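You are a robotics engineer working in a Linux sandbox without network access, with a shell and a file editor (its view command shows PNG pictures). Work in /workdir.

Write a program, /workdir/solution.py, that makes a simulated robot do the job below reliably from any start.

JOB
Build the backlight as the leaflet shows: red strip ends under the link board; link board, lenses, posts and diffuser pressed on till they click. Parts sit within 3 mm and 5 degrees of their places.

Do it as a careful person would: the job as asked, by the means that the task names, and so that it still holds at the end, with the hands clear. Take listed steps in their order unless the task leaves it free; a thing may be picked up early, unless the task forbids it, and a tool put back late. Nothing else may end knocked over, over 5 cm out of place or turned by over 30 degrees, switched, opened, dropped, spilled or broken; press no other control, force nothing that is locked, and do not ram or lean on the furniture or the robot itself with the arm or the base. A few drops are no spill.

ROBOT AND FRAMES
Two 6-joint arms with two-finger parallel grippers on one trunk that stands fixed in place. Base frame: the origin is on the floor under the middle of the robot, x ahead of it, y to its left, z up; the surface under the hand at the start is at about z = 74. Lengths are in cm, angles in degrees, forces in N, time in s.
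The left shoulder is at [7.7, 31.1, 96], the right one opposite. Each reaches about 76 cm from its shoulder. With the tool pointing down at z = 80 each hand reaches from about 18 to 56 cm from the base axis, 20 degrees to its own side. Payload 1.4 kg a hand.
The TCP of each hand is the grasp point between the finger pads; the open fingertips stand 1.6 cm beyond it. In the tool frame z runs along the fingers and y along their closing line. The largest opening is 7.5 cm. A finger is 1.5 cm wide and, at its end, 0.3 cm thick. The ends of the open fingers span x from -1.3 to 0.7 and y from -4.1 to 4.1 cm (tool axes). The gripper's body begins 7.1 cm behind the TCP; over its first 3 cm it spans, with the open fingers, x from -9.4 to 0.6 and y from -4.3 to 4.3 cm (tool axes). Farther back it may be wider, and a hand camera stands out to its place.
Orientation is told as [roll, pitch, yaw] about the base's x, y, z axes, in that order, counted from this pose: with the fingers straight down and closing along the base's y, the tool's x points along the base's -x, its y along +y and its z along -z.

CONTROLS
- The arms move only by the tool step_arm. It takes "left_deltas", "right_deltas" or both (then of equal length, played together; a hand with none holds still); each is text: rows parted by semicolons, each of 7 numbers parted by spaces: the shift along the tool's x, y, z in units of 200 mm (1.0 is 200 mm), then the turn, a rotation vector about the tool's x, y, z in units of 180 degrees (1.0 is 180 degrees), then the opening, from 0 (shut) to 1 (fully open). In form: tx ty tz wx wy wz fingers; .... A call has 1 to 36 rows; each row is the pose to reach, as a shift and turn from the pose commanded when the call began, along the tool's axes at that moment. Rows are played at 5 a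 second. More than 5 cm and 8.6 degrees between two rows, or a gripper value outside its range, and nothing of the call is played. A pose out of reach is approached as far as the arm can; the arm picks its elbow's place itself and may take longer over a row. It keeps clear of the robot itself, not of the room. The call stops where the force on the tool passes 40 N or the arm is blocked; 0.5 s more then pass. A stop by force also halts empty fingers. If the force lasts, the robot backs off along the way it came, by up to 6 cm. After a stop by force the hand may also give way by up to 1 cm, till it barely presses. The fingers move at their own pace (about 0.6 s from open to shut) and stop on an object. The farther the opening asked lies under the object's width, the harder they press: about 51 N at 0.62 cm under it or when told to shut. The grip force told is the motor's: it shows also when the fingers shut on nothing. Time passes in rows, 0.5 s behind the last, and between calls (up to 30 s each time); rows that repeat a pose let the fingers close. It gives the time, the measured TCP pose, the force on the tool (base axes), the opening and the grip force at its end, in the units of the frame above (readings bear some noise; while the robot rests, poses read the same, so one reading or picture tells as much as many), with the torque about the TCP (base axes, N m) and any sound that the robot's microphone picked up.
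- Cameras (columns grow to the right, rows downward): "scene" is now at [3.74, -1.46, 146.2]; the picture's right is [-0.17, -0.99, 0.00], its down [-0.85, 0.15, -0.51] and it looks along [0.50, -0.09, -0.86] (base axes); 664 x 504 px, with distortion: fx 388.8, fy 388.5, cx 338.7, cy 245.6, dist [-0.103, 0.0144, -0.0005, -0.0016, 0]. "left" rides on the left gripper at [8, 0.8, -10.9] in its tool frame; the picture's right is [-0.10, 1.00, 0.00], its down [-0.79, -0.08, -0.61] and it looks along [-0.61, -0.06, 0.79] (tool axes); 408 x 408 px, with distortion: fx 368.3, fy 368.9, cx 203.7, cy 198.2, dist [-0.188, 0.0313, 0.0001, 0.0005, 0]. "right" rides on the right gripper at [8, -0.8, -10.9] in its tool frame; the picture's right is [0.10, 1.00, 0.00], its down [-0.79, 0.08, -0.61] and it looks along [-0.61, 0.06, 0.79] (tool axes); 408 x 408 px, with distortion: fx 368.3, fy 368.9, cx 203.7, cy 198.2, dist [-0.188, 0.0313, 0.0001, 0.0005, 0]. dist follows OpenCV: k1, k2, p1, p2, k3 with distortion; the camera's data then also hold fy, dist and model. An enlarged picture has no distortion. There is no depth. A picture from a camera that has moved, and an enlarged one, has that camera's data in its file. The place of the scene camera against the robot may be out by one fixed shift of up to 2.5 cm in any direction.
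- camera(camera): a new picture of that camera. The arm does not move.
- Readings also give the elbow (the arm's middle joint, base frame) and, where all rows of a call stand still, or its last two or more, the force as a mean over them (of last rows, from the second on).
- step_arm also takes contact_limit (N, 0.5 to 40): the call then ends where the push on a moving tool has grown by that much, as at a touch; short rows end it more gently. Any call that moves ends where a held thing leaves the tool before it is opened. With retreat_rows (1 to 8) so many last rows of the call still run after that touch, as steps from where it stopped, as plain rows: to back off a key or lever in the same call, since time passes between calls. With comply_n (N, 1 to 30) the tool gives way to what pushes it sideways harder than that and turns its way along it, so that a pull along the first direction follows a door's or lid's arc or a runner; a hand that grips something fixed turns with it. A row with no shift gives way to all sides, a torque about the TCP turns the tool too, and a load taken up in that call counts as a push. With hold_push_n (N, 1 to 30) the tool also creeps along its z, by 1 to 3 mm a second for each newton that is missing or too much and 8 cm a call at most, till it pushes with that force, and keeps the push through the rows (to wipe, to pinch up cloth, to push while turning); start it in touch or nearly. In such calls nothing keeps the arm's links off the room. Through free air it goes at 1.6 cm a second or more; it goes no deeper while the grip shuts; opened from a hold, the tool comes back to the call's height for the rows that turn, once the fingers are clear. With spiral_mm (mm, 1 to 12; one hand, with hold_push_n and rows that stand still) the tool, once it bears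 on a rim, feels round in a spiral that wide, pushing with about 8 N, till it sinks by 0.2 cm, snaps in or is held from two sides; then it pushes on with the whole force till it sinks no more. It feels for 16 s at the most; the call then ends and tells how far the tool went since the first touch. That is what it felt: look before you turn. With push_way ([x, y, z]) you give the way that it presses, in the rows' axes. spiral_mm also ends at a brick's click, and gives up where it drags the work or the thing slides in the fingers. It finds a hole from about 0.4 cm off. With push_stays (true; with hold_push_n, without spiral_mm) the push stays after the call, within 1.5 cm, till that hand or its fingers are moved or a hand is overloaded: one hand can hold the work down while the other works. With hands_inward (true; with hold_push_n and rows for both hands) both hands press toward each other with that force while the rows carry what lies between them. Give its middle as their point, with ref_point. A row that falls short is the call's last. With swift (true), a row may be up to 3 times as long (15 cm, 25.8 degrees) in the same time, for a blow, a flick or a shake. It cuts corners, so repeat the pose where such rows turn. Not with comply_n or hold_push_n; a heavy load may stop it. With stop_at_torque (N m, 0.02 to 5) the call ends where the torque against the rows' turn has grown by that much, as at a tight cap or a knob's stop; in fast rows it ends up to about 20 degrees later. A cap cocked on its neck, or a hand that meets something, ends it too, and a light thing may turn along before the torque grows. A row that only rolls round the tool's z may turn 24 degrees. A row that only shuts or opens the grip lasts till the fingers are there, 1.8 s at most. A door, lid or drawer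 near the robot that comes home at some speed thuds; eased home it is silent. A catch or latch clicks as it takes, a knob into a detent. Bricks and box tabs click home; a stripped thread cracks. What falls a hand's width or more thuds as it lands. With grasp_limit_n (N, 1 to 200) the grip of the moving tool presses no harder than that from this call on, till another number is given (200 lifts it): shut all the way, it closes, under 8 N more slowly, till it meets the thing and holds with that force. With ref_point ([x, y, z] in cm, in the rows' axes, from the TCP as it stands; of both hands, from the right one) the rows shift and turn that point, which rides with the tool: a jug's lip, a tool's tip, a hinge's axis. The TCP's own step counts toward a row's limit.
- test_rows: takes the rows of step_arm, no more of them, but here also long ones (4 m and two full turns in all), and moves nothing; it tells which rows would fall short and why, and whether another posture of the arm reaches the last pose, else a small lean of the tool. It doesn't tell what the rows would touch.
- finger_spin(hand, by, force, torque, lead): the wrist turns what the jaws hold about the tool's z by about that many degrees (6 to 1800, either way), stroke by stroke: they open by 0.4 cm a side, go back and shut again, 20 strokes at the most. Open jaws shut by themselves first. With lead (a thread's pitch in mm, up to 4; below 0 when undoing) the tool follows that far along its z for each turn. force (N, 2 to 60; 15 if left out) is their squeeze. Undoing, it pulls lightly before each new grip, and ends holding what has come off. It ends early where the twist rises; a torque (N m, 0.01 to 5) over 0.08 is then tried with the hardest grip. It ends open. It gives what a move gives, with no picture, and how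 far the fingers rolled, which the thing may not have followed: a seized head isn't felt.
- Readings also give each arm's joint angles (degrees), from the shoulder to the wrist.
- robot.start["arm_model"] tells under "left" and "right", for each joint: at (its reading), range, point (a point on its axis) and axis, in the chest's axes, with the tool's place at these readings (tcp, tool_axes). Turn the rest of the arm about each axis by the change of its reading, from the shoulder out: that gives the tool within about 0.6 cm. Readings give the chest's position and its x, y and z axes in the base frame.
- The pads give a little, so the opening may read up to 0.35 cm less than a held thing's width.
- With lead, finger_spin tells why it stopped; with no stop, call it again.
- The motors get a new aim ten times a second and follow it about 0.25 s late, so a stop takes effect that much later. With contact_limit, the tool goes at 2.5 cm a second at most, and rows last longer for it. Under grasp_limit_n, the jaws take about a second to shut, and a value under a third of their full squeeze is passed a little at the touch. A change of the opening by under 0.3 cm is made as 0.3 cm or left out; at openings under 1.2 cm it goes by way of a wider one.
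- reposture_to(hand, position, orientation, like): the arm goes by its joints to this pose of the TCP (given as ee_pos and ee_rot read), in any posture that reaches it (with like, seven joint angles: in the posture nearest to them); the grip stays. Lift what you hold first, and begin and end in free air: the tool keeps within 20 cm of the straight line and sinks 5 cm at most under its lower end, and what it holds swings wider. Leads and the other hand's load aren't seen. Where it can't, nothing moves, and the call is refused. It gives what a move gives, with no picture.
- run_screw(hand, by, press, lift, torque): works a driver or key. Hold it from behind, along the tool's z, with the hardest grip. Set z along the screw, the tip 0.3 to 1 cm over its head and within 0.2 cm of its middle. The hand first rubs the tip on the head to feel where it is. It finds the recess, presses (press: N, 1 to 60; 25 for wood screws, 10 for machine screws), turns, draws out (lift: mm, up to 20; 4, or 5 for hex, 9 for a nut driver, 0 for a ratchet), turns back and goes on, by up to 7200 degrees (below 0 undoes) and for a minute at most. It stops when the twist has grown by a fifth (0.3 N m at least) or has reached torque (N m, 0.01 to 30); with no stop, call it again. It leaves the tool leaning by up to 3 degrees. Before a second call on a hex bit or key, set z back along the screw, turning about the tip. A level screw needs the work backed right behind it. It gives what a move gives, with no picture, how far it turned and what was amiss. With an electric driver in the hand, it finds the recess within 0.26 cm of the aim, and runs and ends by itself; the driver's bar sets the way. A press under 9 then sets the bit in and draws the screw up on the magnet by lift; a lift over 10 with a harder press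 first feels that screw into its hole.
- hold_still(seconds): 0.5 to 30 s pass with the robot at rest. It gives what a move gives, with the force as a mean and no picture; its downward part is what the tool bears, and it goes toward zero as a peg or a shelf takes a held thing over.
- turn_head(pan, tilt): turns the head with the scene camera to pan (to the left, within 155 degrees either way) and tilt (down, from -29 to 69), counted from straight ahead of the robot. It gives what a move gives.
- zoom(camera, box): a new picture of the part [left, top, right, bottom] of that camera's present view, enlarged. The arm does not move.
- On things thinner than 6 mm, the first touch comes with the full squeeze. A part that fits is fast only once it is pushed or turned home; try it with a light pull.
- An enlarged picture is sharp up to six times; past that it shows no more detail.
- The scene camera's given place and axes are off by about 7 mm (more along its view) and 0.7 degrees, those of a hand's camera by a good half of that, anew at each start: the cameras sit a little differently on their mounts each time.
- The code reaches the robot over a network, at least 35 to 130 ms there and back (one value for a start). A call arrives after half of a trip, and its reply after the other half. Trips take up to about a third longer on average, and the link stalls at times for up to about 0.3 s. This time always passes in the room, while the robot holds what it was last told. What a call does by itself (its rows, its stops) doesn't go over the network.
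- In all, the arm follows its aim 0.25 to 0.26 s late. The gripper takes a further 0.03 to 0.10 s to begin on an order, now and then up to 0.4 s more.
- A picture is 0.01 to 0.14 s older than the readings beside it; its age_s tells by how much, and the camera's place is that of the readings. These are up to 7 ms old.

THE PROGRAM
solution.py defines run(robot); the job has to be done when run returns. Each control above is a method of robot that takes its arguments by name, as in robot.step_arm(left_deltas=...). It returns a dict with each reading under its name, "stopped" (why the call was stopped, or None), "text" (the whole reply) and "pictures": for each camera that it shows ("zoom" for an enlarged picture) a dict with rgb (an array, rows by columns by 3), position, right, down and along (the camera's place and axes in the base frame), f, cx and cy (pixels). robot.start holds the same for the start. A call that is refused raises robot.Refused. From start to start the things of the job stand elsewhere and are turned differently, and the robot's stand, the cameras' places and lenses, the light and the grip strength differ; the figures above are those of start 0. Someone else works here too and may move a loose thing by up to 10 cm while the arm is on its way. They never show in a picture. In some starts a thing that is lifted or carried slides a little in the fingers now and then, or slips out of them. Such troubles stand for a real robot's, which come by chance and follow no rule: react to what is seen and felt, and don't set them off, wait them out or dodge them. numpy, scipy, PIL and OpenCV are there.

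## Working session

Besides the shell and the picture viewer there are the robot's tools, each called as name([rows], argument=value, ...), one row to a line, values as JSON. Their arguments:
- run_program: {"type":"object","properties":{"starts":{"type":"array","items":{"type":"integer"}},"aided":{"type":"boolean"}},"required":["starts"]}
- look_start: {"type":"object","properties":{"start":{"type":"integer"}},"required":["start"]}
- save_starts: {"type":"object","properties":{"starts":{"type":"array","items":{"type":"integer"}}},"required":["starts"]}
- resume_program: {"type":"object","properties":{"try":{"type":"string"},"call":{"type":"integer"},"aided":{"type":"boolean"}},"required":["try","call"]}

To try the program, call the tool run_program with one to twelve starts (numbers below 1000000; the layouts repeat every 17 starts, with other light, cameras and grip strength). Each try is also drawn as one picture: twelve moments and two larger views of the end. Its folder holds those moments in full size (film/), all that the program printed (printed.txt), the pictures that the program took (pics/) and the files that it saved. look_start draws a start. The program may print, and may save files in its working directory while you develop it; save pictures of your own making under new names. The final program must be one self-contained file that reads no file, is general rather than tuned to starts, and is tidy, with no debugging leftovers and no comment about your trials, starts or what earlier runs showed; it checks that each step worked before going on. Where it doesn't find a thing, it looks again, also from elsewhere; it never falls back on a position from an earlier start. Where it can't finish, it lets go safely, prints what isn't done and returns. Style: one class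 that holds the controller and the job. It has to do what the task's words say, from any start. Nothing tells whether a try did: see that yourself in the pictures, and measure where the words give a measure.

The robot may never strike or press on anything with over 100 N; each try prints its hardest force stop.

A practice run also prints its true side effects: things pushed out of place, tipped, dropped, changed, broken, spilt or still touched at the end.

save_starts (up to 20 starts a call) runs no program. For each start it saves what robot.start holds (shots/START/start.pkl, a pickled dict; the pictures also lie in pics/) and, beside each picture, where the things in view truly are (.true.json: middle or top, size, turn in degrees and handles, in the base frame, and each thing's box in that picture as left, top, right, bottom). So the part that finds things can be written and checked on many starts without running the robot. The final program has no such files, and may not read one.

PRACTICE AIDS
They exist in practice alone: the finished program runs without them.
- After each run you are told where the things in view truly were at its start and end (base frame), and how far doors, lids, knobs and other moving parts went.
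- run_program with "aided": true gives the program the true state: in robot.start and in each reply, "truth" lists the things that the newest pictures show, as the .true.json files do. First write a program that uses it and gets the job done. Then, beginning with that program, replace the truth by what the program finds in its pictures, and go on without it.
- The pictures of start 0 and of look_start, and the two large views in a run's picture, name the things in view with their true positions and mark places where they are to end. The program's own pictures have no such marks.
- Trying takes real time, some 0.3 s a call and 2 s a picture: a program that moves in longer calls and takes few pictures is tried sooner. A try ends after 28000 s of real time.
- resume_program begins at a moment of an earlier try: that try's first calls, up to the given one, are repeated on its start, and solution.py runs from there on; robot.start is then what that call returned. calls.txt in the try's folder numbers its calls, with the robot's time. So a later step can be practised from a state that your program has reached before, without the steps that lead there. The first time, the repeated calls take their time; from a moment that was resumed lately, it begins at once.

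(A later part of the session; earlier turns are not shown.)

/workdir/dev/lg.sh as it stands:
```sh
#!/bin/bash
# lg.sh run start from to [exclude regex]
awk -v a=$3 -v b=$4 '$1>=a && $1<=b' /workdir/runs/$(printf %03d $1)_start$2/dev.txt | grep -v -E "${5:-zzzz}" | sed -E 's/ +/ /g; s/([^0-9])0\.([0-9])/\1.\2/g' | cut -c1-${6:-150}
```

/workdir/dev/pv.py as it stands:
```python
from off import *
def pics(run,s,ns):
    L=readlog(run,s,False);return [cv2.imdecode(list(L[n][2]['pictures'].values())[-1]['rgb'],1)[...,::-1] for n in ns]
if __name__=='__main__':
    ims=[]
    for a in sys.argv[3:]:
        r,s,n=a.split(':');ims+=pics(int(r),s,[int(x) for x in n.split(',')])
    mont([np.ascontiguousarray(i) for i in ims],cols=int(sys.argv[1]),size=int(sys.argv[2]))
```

run_program(starts=[102,103,104,106,108,109,110,112,114,115,116,118], aided=true)

```text
start 102: the program ran to its end; ended at 1049 s after 697 calls; force stops 0; side effects: none; picture: runs/033_start102/film.png
truly, at the start (base frame, cm): backlight pan middle [42.7, -17.6, 75.6], turned -15.0 degrees; light strip middle [32.3, 11.0, 75.6], turned -90.0 degrees; light strip middle [37.7, 11.0, 75.6], turned -90.0 degrees; link board middle [70.8, 15.1, 74.5], turned 36.0 degrees; frosted lens middle [37.7, 31.3, 74.5], turned -84.0 degrees; frosted lens middle [44.7, 30.5, 74.5], turned -111.0 degrees; frosted lens middle [33.2, -3.1, 74.5], turned 101.0 degrees; frosted lens middle [50.4, 14.7, 75.1], turned -47.0 degrees; frosted lens middle [65.1, 3.8, 74.5], turned -104.0 degrees; frosted lens middle [43.8, 14.0, 74.5], turned 173.0 degrees; frosted lens middle [61.7, -8.0, 74.5], turned 40.0 degrees; support post middle [36.4, 27.5, 74.6], turned -21.0 degrees; support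 post middle [50.2, 27.4, 74.6], turned -57.0 degrees; support post middle [43.4, 8.8, 74.6], turned 104.0 degrees; framed diffuser middle [43.4, -49.9, 75.0], turned -121.0 degrees; strip rest middle [35.0, 11.0, 74.6], turned -90.0 degrees
truly, at the end (base frame, cm): backlight pan middle [42.6, -17.5, 75.6], turned -15.0 degrees; light strip middle [43.7, -13.4, 75.4], turned -16.0 degrees; link board middle [32.2, -14.6, 76.3], turned 165.0 degrees; frosted lens middle [37.9, -11.8, 75.8], turned 108.0 degrees; frosted lens middle [42.9, -13.2, 75.8], turned -77.0 degrees; frosted lens middle [47.9, -14.6, 75.8], turned 172.0 degrees; support post middle [50.9, -19.8, 75.8], turned 24.0 degrees; support post middle [44.3, -18.0, 75.8], turned 33.0 degrees; support post middle [37.8, -16.2, 75.8], turned -22.0 degrees; framed diffuser middle [42.6, -17.5, 77.4], turned -15.0 degrees; strip rest middle [35.0, 11.0, 74.6], turned -90.0 degrees
filled 15 t 1049.1

start 103: the program ran to its end; ended at 892 s after 625 calls; force stops 0; side effects: none; picture: runs/033_start103/film.png
truly, at the start (base frame, cm): backlight pan middle [45.2, -3.9, 75.6], turned -17.0 degrees; light strip middle [26.1, 5.5, 75.0], turned -85.0 degrees; light strip middle [21.7, 22.2, 74.4], turned -91.0 degrees; link board middle [38.6, 20.2, 74.8], turned -178.0 degrees; frosted lens middle [39.7, 45.3, 74.5], turned -127.0 degrees; frosted lens middle [45.2, 11.1, 74.5], turned -94.0 degrees; frosted lens middle [37.1, 11.7, 74.5], turned 3.0 degrees; frosted lens middle [58.8, 12.5, 74.5], turned 85.0 degrees; frosted lens middle [66.2, 26.7, 74.5], turned 110.0 degrees; frosted lens middle [32.3, 12.0, 74.5], turned -155.0 degrees; support post middle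 [61.5, 26.3, 74.6], turned 52.0 degrees; support post middle [37.5, 27.3, 74.6], turned -104.0 degrees; support post middle [60.3, 18.3, 74.6], turned 42.0 degrees; framed diffuser middle [50.0, -42.8, 75.0], turned 93.0 degrees; strip rest middle [30.0, 26.0, 74.6], turned -90.0 degrees; parts board middle [47.5, 26.0, 74.3], turned -90.0 degrees
truly, at the end (base frame, cm): backlight pan middle [45.2, -4.0, 75.6], turned -18.0 degrees; light strip middle [46.4, 0.0, 75.4], turned -18.0 degrees; light strip middle [44.0, -8.1, 75.4], turned -18.0 degrees; link board middle [34.9, -0.7, 76.3], turned -18.0 degrees; frosted lens middle [40.7, 1.9, 75.8], turned -159.0 degrees; support post middle [53.4, -6.7, 75.8], turned 37.0 degrees; framed diffuser middle [45.2, -4.0, 77.4], turned 162.0 degrees; strip rest middle [30.0, 25.9, 74.6], turned -90.0 degrees; parts board middle [47.5, 26.0, 74.3], turned -90.0 degrees
filled 15 t 892.3

start 104: the program ran to its end; ended at 930 s after 662 calls; force stops 0; side effects: none; picture: runs/033_start104/film.png
truly, at the start (base frame, cm): backlight pan middle [42.7, -14.2, 75.6], turned -95.0 degrees; light strip middle [25.1, -6.6, 74.4], turned 103.0 degrees; light strip middle [29.1, 30.5, 75.6], turned -81.0 degrees; link board middle [70.6, 16.6, 74.5], turned 96.0 degrees; frosted lens middle [54.6, 12.8, 75.1], turned -127.0 degrees; frosted lens middle [21.1, 15.7, 74.5], turned -80.0 degrees; frosted lens middle [53.6, 3.3, 74.5], turned 176.0 degrees; frosted lens middle [60.4, 17.8, 74.5], turned 51.0 degrees; frosted lens middle [37.5, 15.8, 74.5], turned 113.0 degrees; frosted lens middle [49.9, 3.7, 74.5], turned -6.0 degrees; frosted lens middle [67.1, 24.4, 74.5], turned -153.0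 degrees; frosted lens middle [65.5, 36.7, 74.5], turned 152.0 degrees; support post middle [31.9, 6.1, 74.6], turned -52.0 degrees; support post middle [35.7, 40.9, 74.6], turned 113.0 degrees; support post middle [52.6, 39.4, 74.6], turned -73.0 degrees; framed diffuser middle [45.6, -53.3, 75.0], turned 152.0 degrees
truly, at the end (base frame, cm): backlight pan middle [42.6, -14.3, 75.6], turned -95.0 degrees; light strip middle [46.8, -14.6, 75.4], turned -94.0 degrees; light strip middle [38.4, -13.9, 75.4], turned -95.0 degrees; link board middle [43.5, -3.5, 76.3], turned -94.0 degrees; frosted lens middle [38.9, -7.9, 75.8], turned -145.0 degrees; support post middle [41.9, -22.9, 75.8], turned 0.0 degrees; framed diffuser middle [42.6, -14.3, 77.4], turned -95.0 degrees; strip rest middle [30.0, 21.0, 74.6], turned -90.0 degrees; parts board middle [47.5, 21.0, 74.3], turned -90.0 degrees
filled 15 t 930.0

start 106: the program ran to its end; ended at 870 s after 606 calls; force stops 0; side effects: none; picture: runs/033_start106/film.png
truly, at the start (base frame, cm): backlight pan middle [41.1, -9.6, 75.6], turned 92.0 degrees; light strip middle [34.6, 35.7, 75.6], turned -87.0 degrees; light strip middle [42.4, 25.2, 74.4], turned 95.0 degrees; link board middle [60.2, 2.5, 74.5], turned 88.0 degrees; frosted lens middle [55.7, 41.3, 74.5], turned 27.0 degrees; frosted lens middle [47.3, 45.3, 74.5], turned -82.0 degrees; frosted lens middle [54.6, 7.8, 74.5], turned 43.0 degrees; frosted lens middle [39.9, 8.7, 74.5], turned -152.0 degrees; frosted lens middle [64.6, 9.1, 74.5], turned -121.0 degrees; frosted lens middle [47.0, 17.5, 75.1], turned 179.0 degrees; frosted lens middle [30.5, 12.5, 74.5], turned 120.0 degrees; frosted lens middle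 [45.6, 9.8, 74.5], turned 164.0 degrees; support post middle [54.6, 31.1, 75.2], turned 6.0 degrees; support post middle [29.5, 7.5, 74.6], turned 137.0 degrees; support post middle [69.4, 33.3, 74.6], turned -94.0 degrees; framed diffuser middle [50.6, -38.0, 75.0], turned -8.0 degrees
truly, at the end (base frame, cm): backlight pan middle [41.0, -9.6, 75.6], turned 92.0 degrees; light strip middle [36.8, -9.8, 75.4], turned 93.0 degrees; light strip middle [45.2, -9.4, 75.4], turned 93.0 degrees; link board middle [41.4, -20.4, 76.3], turned -88.0 degrees; frosted lens middle [45.0, -5.0, 75.8], turned -14.0 degrees; frosted lens middle [45.5, -15.4, 75.8], turned -154.0 degrees; frosted lens middle [37.1, -15.8, 75.8], turned -180.0 degrees; frosted lens middle [44.7, 0.2, 75.8], turned -164.0 degrees; frosted lens middle [36.3, -0.2, 75.8], turned 137.0 degrees; frosted lens middle [36.6, -5.4, 75.8], turned 93.0 degrees; frosted lens middle [36.8, -10.6, 75.8], turned 137.0 degrees; support post middle [40.9, -7.8, 75.8], turned 45.0 degrees; support post middle [41.2, -14.6, 75.8], turned -67.0 degrees; support post middle [40.6, -1.0, 75.8], turned 76.0 degrees; framed diffuser middle [41.0, -9.6, 77.4], turned 92.0 degrees; strip rest middle [33.8, 28.0, 74.6], turned -91.0 degrees
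filled 15 t 869.7

start 108: the program ran to its end; ended at 916 s after 681 calls; force stops 0; side effects: none; picture: runs/033_start108/film.png
truly, at the start (base frame, cm): backlight pan middle [30.5, -11.7, 75.6], turned 83.0 degrees; light strip middle [21.4, 28.3, 75.6], turned -79.0 degrees; light strip middle [27.4, 17.9, 75.6], turned -93.0 degrees; link board middle [47.1, -5.9, 74.5], turned -21.0 degrees; frosted lens middle [46.3, 6.4, 74.5], turned 166.0 degrees; frosted lens middle [34.0, 34.5, 74.5], turned -87.0 degrees; frosted lens middle [44.2, 37.4, 74.5], turned 128.0 degrees; frosted lens middle [55.5, 35.5, 74.5], turned -146.0 degrees; frosted lens middle [49.8, 31.9, 75.1], turned 12.0 degrees; frosted lens middle [37.7, 40.9, 74.5], turned -165.0 degrees; frosted lens middle [33.5, 27.8, 74.5], turned 80.0 degrees; support post middle [32.9, 12.8, 74.6], turned 82.0 degrees; support post middle [43.7, 26.8, 75.2], turned -156.0 degrees; support post middle [40.0, 30.9, 75.2], turned -106.0 degrees; framed diffuser middle [48.8, -46.9, 75.0], turned 61.0 degrees; strip rest middle [24.7, 18.1, 74.6], turned -93.0 degrees
truly, at the end (base frame, cm): backlight pan middle [30.4, -11.7, 75.6], turned 83.0 degrees; light strip middle [34.6, -12.2, 75.4], turned 83.0 degrees; light strip middle [26.3, -11.1, 75.4], turned 83.0 degrees; link board middle [29.1, -22.4, 76.3], turned -97.0 degrees; frosted lens middle [34.5, -12.9, 75.8], turned 64.0 degrees; frosted lens middle [33.8, -18.1, 75.8], turned 131.0 degrees; support post middle [29.8, -16.6, 75.8], turned 58.0 degrees; support post middle [31.5, -3.1, 75.8], turned 96.0 degrees; framed diffuser middle [30.4, -11.7, 77.4], turned 83.0 degrees; strip rest middle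 [24.7, 18.1, 74.6], turned -93.0 degrees; parts board middle [42.6, 20.8, 74.3], turned -90.0 degrees
filled 15 t 916.5

start 109: the program ran to its end; ended at 1139 s after 748 calls; force stops 0; side effects: none; picture: runs/033_start109/film.png
truly, at the start (base frame, cm): backlight pan middle [46.8, -10.6, 75.6], turned -80.0 degrees; light strip middle [25.3, 31.0, 74.9], turned 99.0 degrees; light strip middle [32.0, 24.3, 75.6], turned -97.0 degrees; link board middle [45.7, 26.9, 75.1], turned 23.0 degrees; frosted lens middle [58.4, 7.1, 74.5], turned 75.0 degrees; frosted lens middle [46.2, 17.9, 75.1], turned 36.0 degrees; frosted lens middle [55.8, 44.2, 74.5], turned 122.0 degrees; frosted lens middle [28.8, -9.2, 74.5], turned 160.0 degrees; frosted lens middle [46.3, 36.5, 74.5], turned 113.0 degrees; frosted lens middle [40.4, 38.3, 74.5], turned -176.0 degrees; frosted lens middle [71.1, 19.4, 74.5], turned -155.0 degrees; frosted lens middle [32.8, 5.2, 74.5], turned 167.0 degrees; support post middle [38.0, 18.9, 75.2], turned -94.0 degrees; support post middle [25.9, 0.1, 74.6], turned 11.0 degrees; support post middle [62.2, 32.7, 74.6], turned -83.0 degrees; framed diffuser middle [47.4, -45.3, 75.0], turned 85.0 degrees
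truly, at the end (base frame, cm): backlight pan middle [46.7, -10.6, 75.6], turned -80.0 degrees; light strip middle [42.6, -11.4, 75.4], turned -80.0 degrees; link board middle [44.9, 0.0, 76.3], turned 100.0 degrees; frosted lens middle [41.6, -5.5, 75.8], turned 15.0 degrees; support post middle [48.2, -19.1, 75.8], turned -144.0 degrees; framed diffuser middle [46.7, -10.6, 77.4], turned -80.0 degrees; strip rest middle [29.3, 24.7, 74.6], turned -98.0 degrees; parts board middle [45.5, 20.9, 74.3], turned -94.0 degrees
filled 15 t 1138.9

start 110: the program ran to its end; ended at 1152 s after 737 calls; force stops 0; side effects: none; picture: runs/033_start110/film.png
truly, at the start (base frame, cm): backlight pan middle [46.5, -20.1, 75.6], turned 5.0 degrees; light strip middle [29.3, 15.8, 75.4], turned -91.0 degrees; light strip middle [23.8, 16.3, 74.9], turned -94.0 degrees; link board middle [51.0, 6.8, 75.1], turned 18.0 degrees; frosted lens middle [41.3, 19.7, 74.9], turned 10.0 degrees; frosted lens middle [49.0, 18.2, 75.1], turned 86.0 degrees; frosted lens middle [23.2, -16.4, 74.5], turned -60.0 degrees; frosted lens middle [49.4, 29.9, 74.5], turned -95.0 degrees; frosted lens middle [55.2, 18.1, 75.1], turned -116.0 degrees; frosted lens middle [35.4, 29.6, 74.5], turned -122.0 degrees; frosted lens middle [37.7, 12.8, 74.5], turned -11.0 degrees; frosted lens middle [42.1, 34.5, 74.5], turned 80.0 degrees; support post middle [57.4, 6.3, 74.7], turned 45.0 degrees; support post middle [62.9, 15.0, 74.6], turned 33.0 degrees; support post middle [68.1, 24.4, 74.6], turned -31.0 degrees; framed diffuser middle [53.1, -54.3, 75.0], turned -110.0 degrees
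truly, at the end (base frame, cm): backlight pan middle [46.4, -20.1, 75.6], turned 5.0 degrees; light strip middle [46.1, -16.0, 75.4], turned 5.0 degrees; link board middle [35.7, -21.1, 76.3], turned 5.0 degrees; frosted lens middle [40.1, -16.5, 75.8], turned -84.0 degrees; support post middle [55.0, -19.3, 75.8], turned -1.0 degrees; framed diffuser middle [46.4, -20.1, 77.4], turned 5.0 degrees; strip rest middle [29.6, 11.0, 74.6], turned -90.0 degrees
filled 15 t 1151.8

start 112: the program ran to its end; ended at 1334 s after 898 calls; force stops 0; side effects: none; picture: runs/033_start112/film.png
truly, at the start (base frame, cm): backlight pan middle [41.2, -19.4, 75.6], turned 1.0 degrees; light strip middle [35.0, 21.3, 75.6], turned -88.0 degrees; light strip middle [40.6, 21.4, 75.6], turned -81.0 degrees; link board middle [61.2, 14.3, 75.0], turned -118.0 degrees; frosted lens middle [46.1, 23.9, 75.1], turned 12.0 degrees; frosted lens middle [63.0, 0.6, 74.5], turned 4.0 degrees; frosted lens middle [58.2, 32.5, 75.1], turned 161.0 degrees; frosted lens middle [76.3, 15.0, 74.5], turned -72.0 degrees; frosted lens middle [48.1, 9.2, 75.1], turned 64.0 degrees; frosted lens middle [41.7, 3.0, 74.5], turned 165.0 degrees; frosted lens middle [47.3, 39.8, 74.5], turned -1.0 degrees; frosted lens middle [29.4, 36.8, 74.5], turned 44.0 degrees; support post middle [28.3, 18.9, 74.6], turned -70.0 degrees; support post middle [48.4, -4.8, 74.6], turned -1.0 degrees; support post middle [72.6, 27.0, 74.6], turned -130.0 degrees; framed diffuser middle [50.5, -52.9, 75.0], turned -22.0 degrees
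truly, at the end (base frame, cm): backlight pan middle [41.2, -19.4, 75.6], turned 1.0 degrees; light strip middle [41.1, -15.2, 75.4], turned 1.0 degrees; frosted lens middle [40.3, -15.2, 75.8], turned 102.0 degrees; frosted lens middle [35.1, -15.3, 75.8], turned 152.0 degrees; support post middle [36.2, -19.5, 75.8], turned 134.0 degrees; support post middle [49.8, -19.2, 75.8], turned -57.0 degrees; framed diffuser middle [41.2, -19.4, 77.4], turned 1.0 degrees; strip rest middle [37.7, 21.4, 74.6], turned -88.0 degrees; parts board middle [52.5, 21.0, 74.3], turned -90.0 degrees
filled 15 t 1334.3

start 114: the program ran to its end; ended at 980 s after 694 calls; force stops 0; side effects: none; picture: runs/033_start114/film.png
truly, at the start (base frame, cm): backlight pan middle [45.2, -0.9, 75.6], turned -96.0 degrees; light strip middle [31.6, 30.1, 75.6], turned -80.0 degrees; light strip middle [41.9, 33.5, 74.8], turned -115.0 degrees; link board middle [61.4, 16.3, 74.9], turned 43.0 degrees; frosted lens middle [37.5, 16.3, 74.5], turned -52.0 degrees; frosted lens middle [67.4, 30.3, 74.5], turned -34.0 degrees; frosted lens middle [42.7, 49.0, 74.5], turned 154.0 degrees; frosted lens middle [29.9, 7.6, 74.5], turned -68.0 degrees; frosted lens middle [74.1, 23.6, 74.5], turned 110.0 degrees; frosted lens middle [74.4, 38.8, 74.5], turned -151.0 degrees; frosted lens middle [58.6, 8.8, 74.5], turned -26.0 degrees; frosted lens middle [57.0, 53.6, 74.5], turned -9.0 degrees; support post middle [56.5, 24.4, 75.2], turned -82.0 degrees; support post middle [54.9, 43.6, 75.2], turned 23.0 degrees; support post middle [53.1, 27.2, 75.2], turned 12.0 degrees; framed diffuser middle [46.0, -37.8, 75.0], turned 170.0 degrees
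truly, at the end (base frame, cm): backlight pan middle [45.2, -0.9, 75.6], turned -96.0 degrees; light strip middle [49.3, -1.3, 75.4], turned -96.0 degrees; light strip middle [41.0, -0.5, 75.4], turned -95.0 degrees; frosted lens middle [49.4, -0.5, 75.8], turned -58.0 degrees; frosted lens middle [41.1, 0.3, 75.8], turned -69.0 degrees; frosted lens middle [48.9, -5.7, 75.8], turned 87.0 degrees; frosted lens middle [40.1, -10.0, 75.8], turned 158.0 degrees; frosted lens middle [41.6, 5.5, 75.8], turned -75.0 degrees; support post middle [44.3, -9.5, 75.8], turned -36.0 degrees; support post middle [45.6, 4.0, 75.8], turned 56.0 degrees; support post middle [45.0, -2.7, 75.8], turned 117.0 degrees; framed diffuser middle [45.2, -0.9, 77.4], turned -96.0 degrees; strip rest middle [34.0, 30.6, 74.6], turned -81.0 degrees; parts board middle [51.8, 31.1, 74.3], turned -89.0 degrees
filled 15 t 979.8

start 115: the program ran to its end; ended at 979 s after 664 calls; force stops 0; side effects: none; picture: runs/033_start115/film.png
truly, at the start (base frame, cm): backlight pan middle [44.7, -22.2, 75.6], turned 94.0 degrees; light strip middle [31.2, 4.9, 75.6], turned -89.0 degrees; light strip middle [36.6, 5.0, 75.6], turned -89.0 degrees; link board middle [46.3, 5.2, 75.1], turned -25.0 degrees; frosted lens middle [52.0, 9.1, 75.1], turned 66.0 degrees; frosted lens middle [62.5, 19.1, 74.5], turned -171.0 degrees; frosted lens middle [53.1, -4.9, 74.5], turned -93.0 degrees; frosted lens middle [31.1, -12.3, 74.5], turned -144.0 degrees; frosted lens middle [67.6, 20.7, 74.5], turned 26.0 degrees; frosted lens middle [42.2, 16.7, 74.5], turned 60.0 degrees; frosted lens middle [56.8, 22.3, 75.1], turned 49.0 degrees; frosted lens middle [61.0, -12.4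, 74.5], turned 179.0 degrees; support post middle [64.6, -6.2, 74.6], turned 160.0 degrees; support post middle [67.9, 0.5, 74.6], turned -89.0 degrees; support post middle [41.7, 23.5, 74.6], turned -23.0 degrees; framed diffuser middle [48.8, -57.2, 75.0], turned 1.0 degrees
truly, at the end (base frame, cm): backlight pan middle [44.6, -22.3, 75.6], turned 94.0 degrees; light strip middle [40.4, -22.6, 75.4], turned 94.0 degrees; frosted lens middle [39.7, -13.0, 75.8], turned 41.0 degrees; support post middle [43.9, -13.7, 75.8], turned 160.0 degrees; framed diffuser middle [44.6, -22.3, 77.4], turned 94.0 degrees
filled 15 t 979.2

start 116: the program ran to its end; ended at 1012 s after 665 calls; force stops 0; side effects: none; picture: runs/033_start116/film.png
truly, at the start (base frame, cm): backlight pan middle [42.2, -15.2, 75.6], turned 21.0 degrees; light strip middle [30.2, 27.8, 75.1], turned -55.0 degrees; light strip middle [43.7, 47.7, 74.4], turned 152.0 degrees; link board middle [47.3, 10.7, 74.9], turned 38.0 degrees; frosted lens middle [53.7, 33.9, 75.1], turned 165.0 degrees; frosted lens middle [54.5, 1.5, 74.5], turned 43.0 degrees; frosted lens middle [26.9, 2.1, 74.5], turned -39.0 degrees; frosted lens middle [57.9, 30.7, 74.5], turned 67.0 degrees; frosted lens middle [47.2, 32.6, 75.1], turned 44.0 degrees; frosted lens middle [71.9, 23.2, 74.5], turned 36.0 degrees; frosted lens middle [53.8, 17.9, 75.1], turned 63.0 degrees; frosted lens middle [48.5, 25.4, 75.1], turned 27.0 degrees; support post middle [34.1, 11.9, 74.6], turned -76.0 degrees; support post middle [55.6, 11.3, 74.6], turned 8.0 degrees; support post middle [40.7, 33.4, 75.2], turned -84.0 degrees; framed diffuser middle [46.8, -44.9, 75.0], turned -148.0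 degrees
truly, at the end (base frame, cm): backlight pan middle [42.1, -15.3, 75.6], turned 21.0 degrees; light strip middle [40.6, -11.4, 75.4], turned 21.0 degrees; link board middle [32.0, -19.1, 76.3], turned -159.0 degrees; frosted lens middle [34.9, -13.5, 75.8], turned -33.0 degrees; frosted lens middle [44.7, -9.8, 75.8], turned 13.0 degrees; frosted lens middle [39.8, -11.6, 75.8], turned -27.0 degrees; support post middle [50.1, -12.2, 75.8], turned 107.0 degrees; framed diffuser middle [42.1, -15.3, 77.4], turned -159.0 degrees; strip rest middle [30.2, 26.1, 74.6], turned -90.0 degrees; parts board middle [47.3, 26.3, 74.3], turned -90.0 degrees
filled 15 t 1011.9

start 118: the program ran to its end; ended at 932 s after 673 calls; force stops 0; side effects: none; picture: runs/033_start118/film.png
truly, at the start (base frame, cm): backlight pan middle [30.7, -21.2, 75.6], turned 158.0 degrees; light strip middle [23.0, 15.8, 75.6], turned -91.0 degrees; link board middle [28.3, 10.3, 74.5], turned -5.0 degrees; frosted lens middle [54.2, 33.8, 74.5], turned -91.0 degrees; frosted lens middle [54.7, 18.4, 74.5], turned -149.0 degrees; frosted lens middle [49.3, 18.4, 74.5], turned -145.0 degrees; frosted lens middle [39.5, 21.4, 75.1], turned -20.0 degrees; frosted lens middle [46.6, -1.2, 74.5], turned -132.0 degrees; frosted lens middle [26.0, 38.3, 74.5], turned -64.0 degrees; frosted lens middle [60.0, 17.9, 74.5], turned -35.0 degrees; frosted lens middle [23.9, 1.7, 74.5], turned 176.0 degrees; support post middle [34.7, 4.9, 75.2], turned 40.0 degrees; support post middle [54.3, 5.3, 74.6], turned 127.0 degrees; support post middle [46.4, 32.6, 74.6], turned 71.0 degrees; framed diffuser middle [31.0, -57.1, 75.0], turned -126.0 degrees; parts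 board middle [37.5, 16.0, 74.3], turned -90.0 degrees
truly, at the end (base frame, cm): backlight pan middle [35.6, -12.9, 75.6], turned 157.0 degrees; light strip middle [37.2, -9.0, 75.4], turned 157.0 degrees; light strip middle [34.0, -16.7, 75.4], turned 157.0 degrees; link board middle [45.6, -17.0, 76.3], turned -23.0 degrees; frosted lens middle [42.8, -11.3, 75.8], turned -143.0 degrees; frosted lens middle [33.2, -7.3, 75.8], turned 171.0 degrees; frosted lens middle [38.0, -9.3, 75.8], turned 176.0 degrees; frosted lens middle [25.1, -13.0, 75.8], turned -12.0 degrees; frosted lens middle [39.5, -19.1, 75.8], turned -170.0 degrees; frosted lens middle [29.9, -15.0, 75.8], turned -41.0 degrees; frosted lens middle [28.4, -5.2, 75.8], turned -104.0 degrees; support post middle [40.2, -14.8, 75.8], turned -47.0 degrees; support post middle [27.7, -9.6, 75.8], turned 176.0 degrees; support post middle [34.0, -12.2, 75.8], turned 29.0 degrees; framed diffuser middle [35.6, -12.9, 77.4], turned -23.0 degrees; strip rest middle [20.3, 15.7, 74.6], turned -90.0 degrees
filled 15 t 931.5
```

```bash
cd /workdir/dev; export PYTHONPATH=$PYTHONPATH:.; for d in ../runs/033_start*; do echo "== ${d##*start} $(grep -c 'HEARD.*snap' $d/dev.txt) snaps"; grep -E "NOTE|TRACE" $d/dev.txt | sed -E 's/stopped: stopped in row [0-9]+ \([a-z]+ hand\)://; s/; the commanded.*//; s/ [0-9]+ NOTE the/:/' | cut -c1-70 | tr '\n' ';'; echo; done
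```

```text
== 102 13 snaps
194: fingers missed the lens;697: backlight is built;
== 103 13 snaps
341: lens does not lie as it did;625: backlight is built;
== 104 13 snaps
662: backlight is built;
== 106 13 snaps
66: strip does not lie as it did;606: backlight is built;
== 108 13 snaps
183: left arm  the held thing left the tool;296: lens has turned in the fingers;306: lens does not lie as it did;621: diffuser can't be lined up;681: backlight is built;
== 109 13 snaps
566: left arm  the held thing left the tool;691: diffuser came down beside its place;748: backlight is built;
== 110 13 snaps
215: fingers missed the lens;737: backlight is built;
== 112 13 snaps
234: lens does not lie as it did;544: post does not lie as it did;573: post does not lie as it did;605: right arm  the held thing left the tool;898: backlight is built;
== 114 13 snaps
111: board does not lie as it did;694: backlight is built;
== 115 13 snaps
664: backlight is built;
== 116 13 snaps
555: post does not lie as it did;665: backlight is built;
== 118 13 snaps
204 318 NOTE a pose is out of the right arm's reach;549: post does not lie as it did;673: backlight is built;
```

```bash
cd /workdir/dev; export PYTHONPATH=$PYTHONPATH:.; bash lg.sh 33 108 575 681 "guess|blot|peak|seat \(\)|inspect" 130 | sed -E 's/^([0-9]+) [0-9]+/\1/' | head -90
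```

```text
578 obs False mat 13 [43.63 20.93 73.99] .63 116 s13
578 SURVEY moved False {}
579 ==== SEAT 14 diffuser
579 pick diffuser right [49.80 -47.10 73.90] .97 1.86 1.16 [.11 8.32 2.89] 5.84 False
586 at grasp [.10 -.04 .03 -.05 -.35 .00]
586 target err [.06 -.17 -.11] tilt 0/0
587 width 1.16 [-.01 -.11 -.03 .33 -.13 .03]
589 hold ((.96 26 0) (1.00 27 0)) [-.06 .02 -.02 .10 .28 .22]
589 true err [.05 -.21 -.08] tilt 2/2
589 holding .86 None
591 hold ((.70 26 0) (.75 28 1)) [-.01 .00 .00 .02 .39 -.04]
591 true err [.05 .02 -.09] tilt 1/1
594 hold ((.84 25 1) (.88 25 0)) [-.03 .00 -.04 -.01 .78 -.03]
594 true err [.17 -.03 -.05] tilt 1/2
597 hold ((.81 26 0) (.93 25 0)) [-.12 .01 -.05 .10 3.41 -.34]
597 true err [.11 .17 -.08] tilt 3/2
598 miss .37 [.24 -.02 .00 3.30 -.73 -.47]
601 hold ((.78 26 0) (.79 25 0)) [.00 .00 .01 .01 .12 -.04]
601 true err [.01 .16 -.09] tilt 1/5
602 miss .56 [.20 .12 .00 .33 -.48 -.40]
604 hold ((.87 26 0) (.84 28 0)) [-.01 .00 -.00 .02 .24 -.01]
604 true err [.06 .25 -.09] tilt 1/6
605 miss .66 [.19 .29 .00 .55 -.26 -.16]
607 hold ((.77 25 0) (.79 29 1)) [.00 .00 .01 .04 .04 -.04]
607 true err [.03 .28 -.11] tilt 1/6
608 miss .64 [.21 .24 .00 .47 -.26 -.17]
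610 hold ((.87 25 0) (.87 26 0)) [-.01 .00 .00 .02 .17 -.02]
610 true err [.06 .27 -.10] tilt 1/6
611 miss .65 [.18 .26 .00 .65 -.19 -.22]
613 hold ((.88 26 0) (.88 27 0)) [.00 .00 .01 .02 .08 -.03]
613 true err [.01 .25 -.07] tilt 1/6
614 miss .68 [.14 .29 .00 .78 .02 .03]
616 hold ((.89 26 0) (.68 28 2)) [.01 -.00 .00 -.00 -.17 .00]
616 true err [-.01 .28 -.09] tilt 1/6
617 miss .66 [.16 .26 .00 .56 -.08 .02]
619 hold ((.88 26 0) (.63 42 4)) [-.01 .00 -.00 .01 .20 -.01]
619 true err [-.01 .26 -.08] tilt 1/6
620 miss .67 [.16 .28 .00 .70 -.10 .01]
621 NOTE the diffuser can't be lined up
623 holding 11.12 (1.96 3.18 0 [42.00 -38.00 74.00])
625 hold ((.73 27 3) (1.00 27 3)) [.11 -.06 .40 -1.13 -4.61 .23]
625 true err [.11 -.17 .31] tilt 6/7
629 put [-.13 -.23 -.04 -.11 .29 -.29]
632 pick diffuser right [41.78 -38.18 74.00] .36 1.24 1.16 [.02 -8.32 2.85] .33 False
639 at grasp [-.18 .08 .00 .08 .42 .03]
639 target err [.11 -.03 -.03] tilt 1/0
640 width 1.16 [.18 .08 -.00 -.08 .42 -.02]
642 hold ((.97 29 2) (.97 29 1)) [.18 .02 .11 -.76 .36 -.02]
642 true err [.02 -.06 .02] tilt 1/0
642 holding .87 None
644 hold ((1.00 29 0) (1.00 29 0)) [-.02 .00 .03 -.17 .28 -.03]
644 true err [-.07 .08 -.07] tilt 1/2
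647 hold ((1.00 30 0) (1.00 29 0)) [.14 .01 -.03 .40 -.71 .12]
647 true err [-.03 .07 -.11] tilt 2/3
650 hold ((.97 30 0) (1.00 29 0)) [.03 .00 -.01 .05 -.08 .01]
650 true err [-.01 .04 -.12] tilt 2/2
651 miss .47 [-.28 .01 .00 .23 .79 .11]
653 hold ((.97 30 0) (1.00 30 1)) [-.01 -.00 -.00 -.05 .21 -.03]
653 true err [-.03 .04 -.07] tilt 1/2
654 miss .40 [-.06 .10 .00 .26 .45 .02]
656 hold ((.97 30 0) (1.00 30 1)) [.01 .00 .00 -.00 -.07 .01]
656 true err [-.07 .04 -.06] tilt 1/2
657 miss .40 [-.04 .11 .00 .22 .40 .01]
658 down [-.15 -.06 .49 .00 .21 .08]
659 hold ((.97 30 1) (1.00 30 1)) [.02 -.00 .01 -.07 -.06 .02]
659 true err [-.05 -.06 -.02] tilt 0/0
660 seen down [-.11 .00 .51 .10 .12 .05]
661 pushed [-.10 .10 .10 .41 .23 .00]
666 check True .25 [.01 .06 .20 .25 .01 -.06]
666 PRESS (0 0 3.55)
670 push 8.00 (.40 .80 10.80) 0
671 push 14.00 (.10 .30 17.20) 0
672 push 20.00 (.30 -.30 23.90) 0
673 HEARD snap
673 push 26.00 (-1.20 .40 30.40) 1
676 true (((30.40 -11.70 75.60) 0) ((30.40 -11.70 77.40) 0))
681 NOTE the backlight is built
```

```bash
cd /workdir/dev; export PYTHONPATH=$PYTHONPATH:.; bash lg.sh 33 109 645 748 "guess|blot|peak|seat \(\)|inspect|hold \(" 130 | sed -E 's/^([0-9]+) [0-9]+/\1/' | head -80
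```

```text
651 SURVEY moved False {}
652 ==== SEAT 14 diffuser
652 pick diffuser right [47.68 -45.69 73.93] 1.91 3.16 1.16 [.11 8.32 2.89] 5.91 False
659 at grasp [.08 -.06 .09 -.10 -.27 -.19]
659 target err [.11 -.04 -.07] tilt 0/0
660 width 1.15 [.06 -.09 -.08 .26 .08 .22]
662 true err [.11 -.00 .09] tilt 2/2
662 holding 1.21 None
664 true err [.10 -.02 .11] tilt 1/2
667 true err [.01 -.13 .06] tilt 0/3
668 obs True diffuser 17 [46.70 -10.55 78.09] .81 94 s24
670 true err [.01 .00 .06] tilt 0/1
671 miss .12 [.13 .11 .00 -.05 -.86 .21]
674 true err [-.12 .00 .13] tilt 0/1
675 miss .26 [.33 .22 .00 .24 -.73 .14]
677 true err [-.11 -.06 .08] tilt 0/1
678 miss .22 [.31 .23 .00 .40 -.64 .10]
680 true err [-.06 -.06 .13] tilt 0/1
681 miss .16 [.24 .23 .00 .41 -.35 .09]
683 true err [-.09 -.06 .10] tilt 0/1
684 miss .15 [.25 .22 .00 .39 -.44 .10]
687 true err [-.06 -.13 .19] tilt 1/1
688 miss .72 [.12 -.01 .00 .55 -.07 -.22]
689 down [.06 -.04 1.05 -1.09 -.66 .31]
690 true err [-.05 -.11 .16] tilt 1/1
691 seen down [.05 -.04 1.05 -1.41 -.51 .41]
691 NOTE the diffuser came down beside its place
701 SURVEY moved False {}
701 holding 3.77 None
704 true err [-.09 .01 .23] tilt 2/3
707 true err [-.07 .10 .12] tilt 2/2
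710 true err [-.05 .00 .03] tilt 1/2
711 miss .44 [-.20 -.17 .00 -.42 .67 .06]
713 true err [-.07 -.04 -.01] tilt 1/2
714 miss .42 [-.22 -.14 .00 -.32 .76 .11]
716 true err [.00 .12 -.00] tilt 2/2
717 miss .62 [-.28 .12 .00 .43 .90 -.08]
719 true err [-.09 .00 -.03] tilt 1/2
720 miss .50 [-.16 .05 .00 .19 .69 .00]
722 true err [-.00 .00 -.05] tilt 1/2
723 miss .49 [-.14 .05 .00 .16 .63 -.00]
724 down [.04 .08 .65 .13 -.17 -.14]
725 true err [.04 .07 -.04] tilt 0/1
726 seen down [.04 .07 .63 .09 -.23 -.13]
727 pushed [-.07 -.06 -.02 -.31 .15 -.07]
733 check True .16 [.07 .11 .05 -.16 -.03 -.10]
733 PRESS (0 0 3.55)
737 push 8.00 (.40 .30 10.40) 0
738 push 14.00 (-.80 .50 15.00) 0
739 push 20.00 (1.00 .10 23.50) 0
740 HEARD snap
740 push 26.00 (-.60 .10 28.20) 1
743 true (((46.70 -10.60 75.60) 0) ((46.70 -10.60 77.40) 0))
748 NOTE the backlight is built
```

```bash
cd /workdir/dev; export PYTHONPATH=$PYTHONPATH:.; bash lg.sh 33 118 190 222 "guess|blot|peak|seat \(|inspect|hold \(" 130 | sed -E 's/^([0-9]+) [0-9]+/\1/' | head -40; echo; bash lg.sh 33 112 525 650 "guess|blot|peak|seat \(|inspect|hold \(|true|miss|down" 130 | sed -E 's/^([0-9]+) [0-9]+/\1/' | head -60
```

```text
190 true err [-.06 .02 .02] tilt 1/1
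190 miss .49 [.03 -.02 .00 .01 -.61 .00]
191 down [-.05 .02 .06 .05 .51 -.11]
192 true err [-.08 -.09 -.03] tilt 1/1
192 seen down [-.01 .04 .06 .04 .96 -.02]
193 push 8.00 (.50 -.50 8.50) 0
194 HEARD snap
194 push 14.00 (-.50 -.30 16.00) 1
197 ==== SEAT 4 lens
197 pick lens right [24.01 1.34 74.00] .99 1.31 1.80 [.02 .01 1.77] .08 False
204 NOTE a pose is out of the right arm's reach
207 pick lens right [24.01 1.35 74.01] 1.65 2.51 1.80 [.10 .15 1.84] 11.88 False
216 at grasp [-.01 -.02 -.05 -.07 .11 -.17]
217 target err [.08 .12 .06] tilt 0/0
218 width 1.67 [.01 -.02 .03 -.11 .09 .16]
220 true err [.06 .08 .03] tilt 0/0
220 holding .86 None
222 true err [-.18 .02 .06] tilt 1/1

531 at grasp [-.05 -.04 -.06 .11 -.10 .08]
532 target err [.06 .01 .06] tilt 90/90
533 width 1.14 [.07 -.03 .01 -.12 -.10 .08]
535 holding inf (6.02 6.62 0 [44.00 -34.00 74.00])
541 put [.36 -.06 .98 -.03 -.39 -.28]
544 obs False post 76 [44.36 -34.07 74.00] .40 41 s9
544 obs False post 76 [44.36 -34.07 74.00] .20 33 s5
544 NOTE the post does not lie as it did
553 SURVEY moved False {}
553 pick post right [47.47 -36.07 74.64] 5.11 27.85 1.30 [-1.13 -.15 1.25] 42.00 False
560 at grasp [-.15 -.06 -.07 .03 .28 -.08]
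561 target err [-.06 -.03 .08] tilt 90/90
562 width 1.17 [.12 .13 -.02 -.15 .11 .25]
564 holding inf (6.85 7.42 0 [40.00 -34.00 74.00])
570 put [.24 -.07 .60 -.32 -.55 .07]
573 obs False post 92 [40.23 -34.05 74.00] .07 45 s5
573 obs False post 92 [40.23 -34.05 74.00] .36 69 s19
573 NOTE the post does not lie as it did
575 pick post right [39.83 -35.95 74.61] 1.40 36.45 1.30 [-1.24 -.16 .85] 18.00 False
582 at grasp [-.16 .06 -.06 .16 .50 -.01]
583 target err [-.17 .03 .09] tilt 90/90
584 width 1.20 [.10 -.12 .07 .37 .44 .10]
586 holding inf (11.07 11.68 0 [34.00 -2.00 74.00])
592 put [.20 .05 .02 -.04 -.28 -.16]
595 pick post right [34.07 -2.21 74.00] .29 .62 1.30 [.02 .01 1.77] .14 False
602 at grasp [.08 .12 .01 .25 -.35 .17]
603 target err [.09 .07 .06] tilt 0/0
604 width 1.17 [-.15 .01 -.01 .14 -.40 -.16]
605 NOTE the right arm stopped: stopped in row 6 (right hand): the held thing left the tool; the commanded pose is now the mea
615 obs True diffuser 17 [50.28 -53.24 73.95] .94 257 s14
615 SURVEY moved False {}
615 pick post left [34.89 -.63 74.64] 7.98 47.58 1.30 [-1.14 -.15 1.22] 42.00 False
623 at grasp [.09 .00 -.03 .17 .01 .17]
624 target err [.04 .04 .06] tilt 90/90
625 width 1.17 [.05 .06 -.00 -.05 .11 -.26]
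627 holding inf (7.60 8.35 0 [32.00 2.00 74.00])
633 put [.10 -.19 .18 -.25 -.31 -.14]
636 pick post right [32.11 1.87 74.00] .40 .73 1.30 [-.02 -.01 1.77] .22 False
644 at grasp [-.04 -.05 .01 -.15 -.01 .12]
645 target err [-.03 .13 .07] tilt 0/0
646 width 1.20 [.04 -.03 -.00 .14 .11 -.11]
648 holding .33 None
```

```bash
cd /workdir/dev; export PYTHONPATH=$PYTHONPATH:.; bash lg.sh 33 112 535 544 "guess|blot|peak" 130 | head; cat w4.py | head -20; python3 w4.py 33 112 536 543 right | cut -c1-220; grep -h " put " ../runs/0{26,27,29,32,33}_start*/dev.txt | sed 's/.*\[//; s/\]//' | awk '{z=$3; b=int((z+1.05)*10)/10-1; h[b]++} END{for(k in h) print k,h[k]}' | sort -n | tr '\n' ';'
```

```text
535 822 hold ((1.00 71 0) (1.00 70 0)) [.01 .01 -.01 .10 .17 .09]
535 822 true err [.10 .05 .09] tilt 90/90
535 822 holding inf (6.02 6.62 0 [44.00 -34.00 74.00])
537 827 hold ((.66 70 2)) [-.10 .04 .26 1.45 -3.29 1.29]
537 827 true err [-.11 .12 -.34] tilt 16/13
541 833 put [.36 -.06 .98 -.03 -.39 -.28]
544 836 obs False post 76 [44.36 -34.07 74.00] .40 41 s9
544 836 obs False post 76 [44.36 -34.07 74.00] .20 33 s5
544 836 NOTE the post does not lie as it did
from off import *
run_,s=int(sys.argv[1]),int(sys.argv[2]);a,b=int(sys.argv[3]),int(sys.argv[4]);h=sys.argv[5]
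L=readlog(run_,s,pics=False)
for i in range(a,b+1):
    n,k,r=L[i]
    if h+'_ee_pos' not in r: print(i,n);continue
    rows=len(k.get(h+'_deltas','').split(';')) if n=='step_arm' else 0
    print(i,n,rows,r['time_s'],r[h+'_ee_pos'],'F',r[h+'_ft_force'],'J',np.round(solve_joints(h,rtool(r,h)),1),r.get('stopped') and r['stopped'][:40])
536 step_arm 20 827.1 [44.1, -34.12, 80.07] F [-0.6, -0.4, -0.3] J [-23.7  46.5  92.8  51.1  61.6  69.3] None
537 camera
538 step_arm 5 828.9 [44.3, -34.56, 76.88] F [0.5, 0.5, 1.8] J [-25.5  52.   93.4  44.8  57.4  67. ] None
539 step_arm 3 830.1 [44.37, -34.52, 76.82] F [-2.9, -0.2, 8.0] J [-25.4  52.4  92.8  45.4  57.4  67. ] None
540 step_arm 4 831.5 [44.31, -34.48, 76.83] F [-0.1, 0.4, 4.3] J [-25.3  52.4  92.7  45.7  57.6  66.9] None
541 step_arm 4 832.9 [44.33, -34.39, 76.88] F [-0.7, -0.2, 0.1] J [-25.2  52.3  92.8  45.6  57.5  67.1] None
542 step_arm 4 834.4 [44.45, -34.47, 76.99] F [-0.2, 0.8, 0.3] J [-25.3  52.2  92.7  45.6  57.4  67.1] None
543 step_arm 6 836.2 [44.53, -34.43, 81.57] F [1.6, -0.7, -0.6] J [-25.2  46.   91.9  52.4  57.4  67.2] None
-0.7 1;-0.5 1;-0.4 2;-0.3 3;-0.2 7;-0.1 29;0 110;0.1 147;0.2 68;0.3 26;0.4 6;0.5 2;0.6 3;0.7 1;0.9 3;1 1;2.6 1;
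```

```bash
cd /workdir/dev; export PYTHONPATH=$PYTHONPATH:.; python3 pv.py 4 400 33:112:537,544,566,573;  bash lg.sh 33 112 564 570 "guess|blot|peak" 130; python3 w4.py 33 112 565 571 right | cut -c1-220; grep -H " put " ../runs/0{26,27,29,32,33}_start*/dev.txt | awk -F'[][]' '{split($2,a," "); if (a[3]>0.45) print $0}' | sed 's/..\/runs\///; s/\/dev.txt//'
```

```text
564 862 hold ((.98 75 0) (.98 74 0)) [.07 .01 .01 .17 -.13 .18]
564 862 true err [-.10 .02 .05] tilt 90/90
564 862 holding inf (6.85 7.42 0 [40.00 -34.00 74.00])
566 868 hold ((.86 75 0) (.88 76 0)) [.01 -.00 .01 .02 -.31 .02]
566 868 true err [-.18 .06 .06] tilt 17/16
570 874 put [.24 -.07 .60 -.32 -.55 .07]
565 step_arm 26 868.4 [40.22, -34.0, 80.51] F [0.0, -0.1, 0.9] J [-24.2  47.   92.   59.2  64.2  52.3] None
566 camera
567 step_arm 5 870.3 [40.21, -34.34, 76.44] F [-0.7, 1.3, 2.1] J [-24.6  53.   91.6  54.1  64.5  52.3] None
568 step_arm 3 871.4 [40.36, -34.49, 76.34] F [2.0, 0.7, 4.8] J [-24.8  53.   91.7  53.4  64.4  52.4] None
569 step_arm 5 873.0 [40.35, -34.41, 76.29] F [0.2, 0.0, 3.5] J [-24.6  53.   91.8  53.3  64.6  52.4] None
570 step_arm 4 874.4 [40.39, -34.4, 76.34] F [-0.1, 0.3, -0.3] J [-24.6  53.   91.6  53.5  64.5  52.4] None
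571 step_arm 4 876.0 [40.39, -34.4, 76.35] F [0.6, -0.4, -0.4] J [-24.6  52.9  91.7  53.4  64.5  52.4] None
026_start38:525 720 put [0.22 -0.09 0.88 -0.19 -0.22 0.05]
026_start38:551 760 put [0.14 -0.10 0.53 -0.21 0.22 -0.04]
027_start51:663 1004 put [-0.18 -0.03 0.65 0.11 0.51 -0.11]
027_start55:513 702 put [0.09 -0.14 0.93 -0.08 -0.13 -0.08]
029_start80:163 298 put [-9.07 1.12 2.63 1.78 19.97 -1.46]
032_start91:502 692 put [0.20 -0.40 0.92 -0.99 -0.29 -0.51]
032_start95:491 787 put [0.07 -0.05 0.56 -0.30 -0.06 0.08]
033_start109:69 130 put [0.00 -0.16 0.55 -0.91 0.23 0.39]
033_start112:541 833 put [0.36 -0.06 0.98 -0.03 -0.39 -0.28]
033_start112:570 874 put [0.24 -0.07 0.60 -0.32 -0.55 0.07]
```

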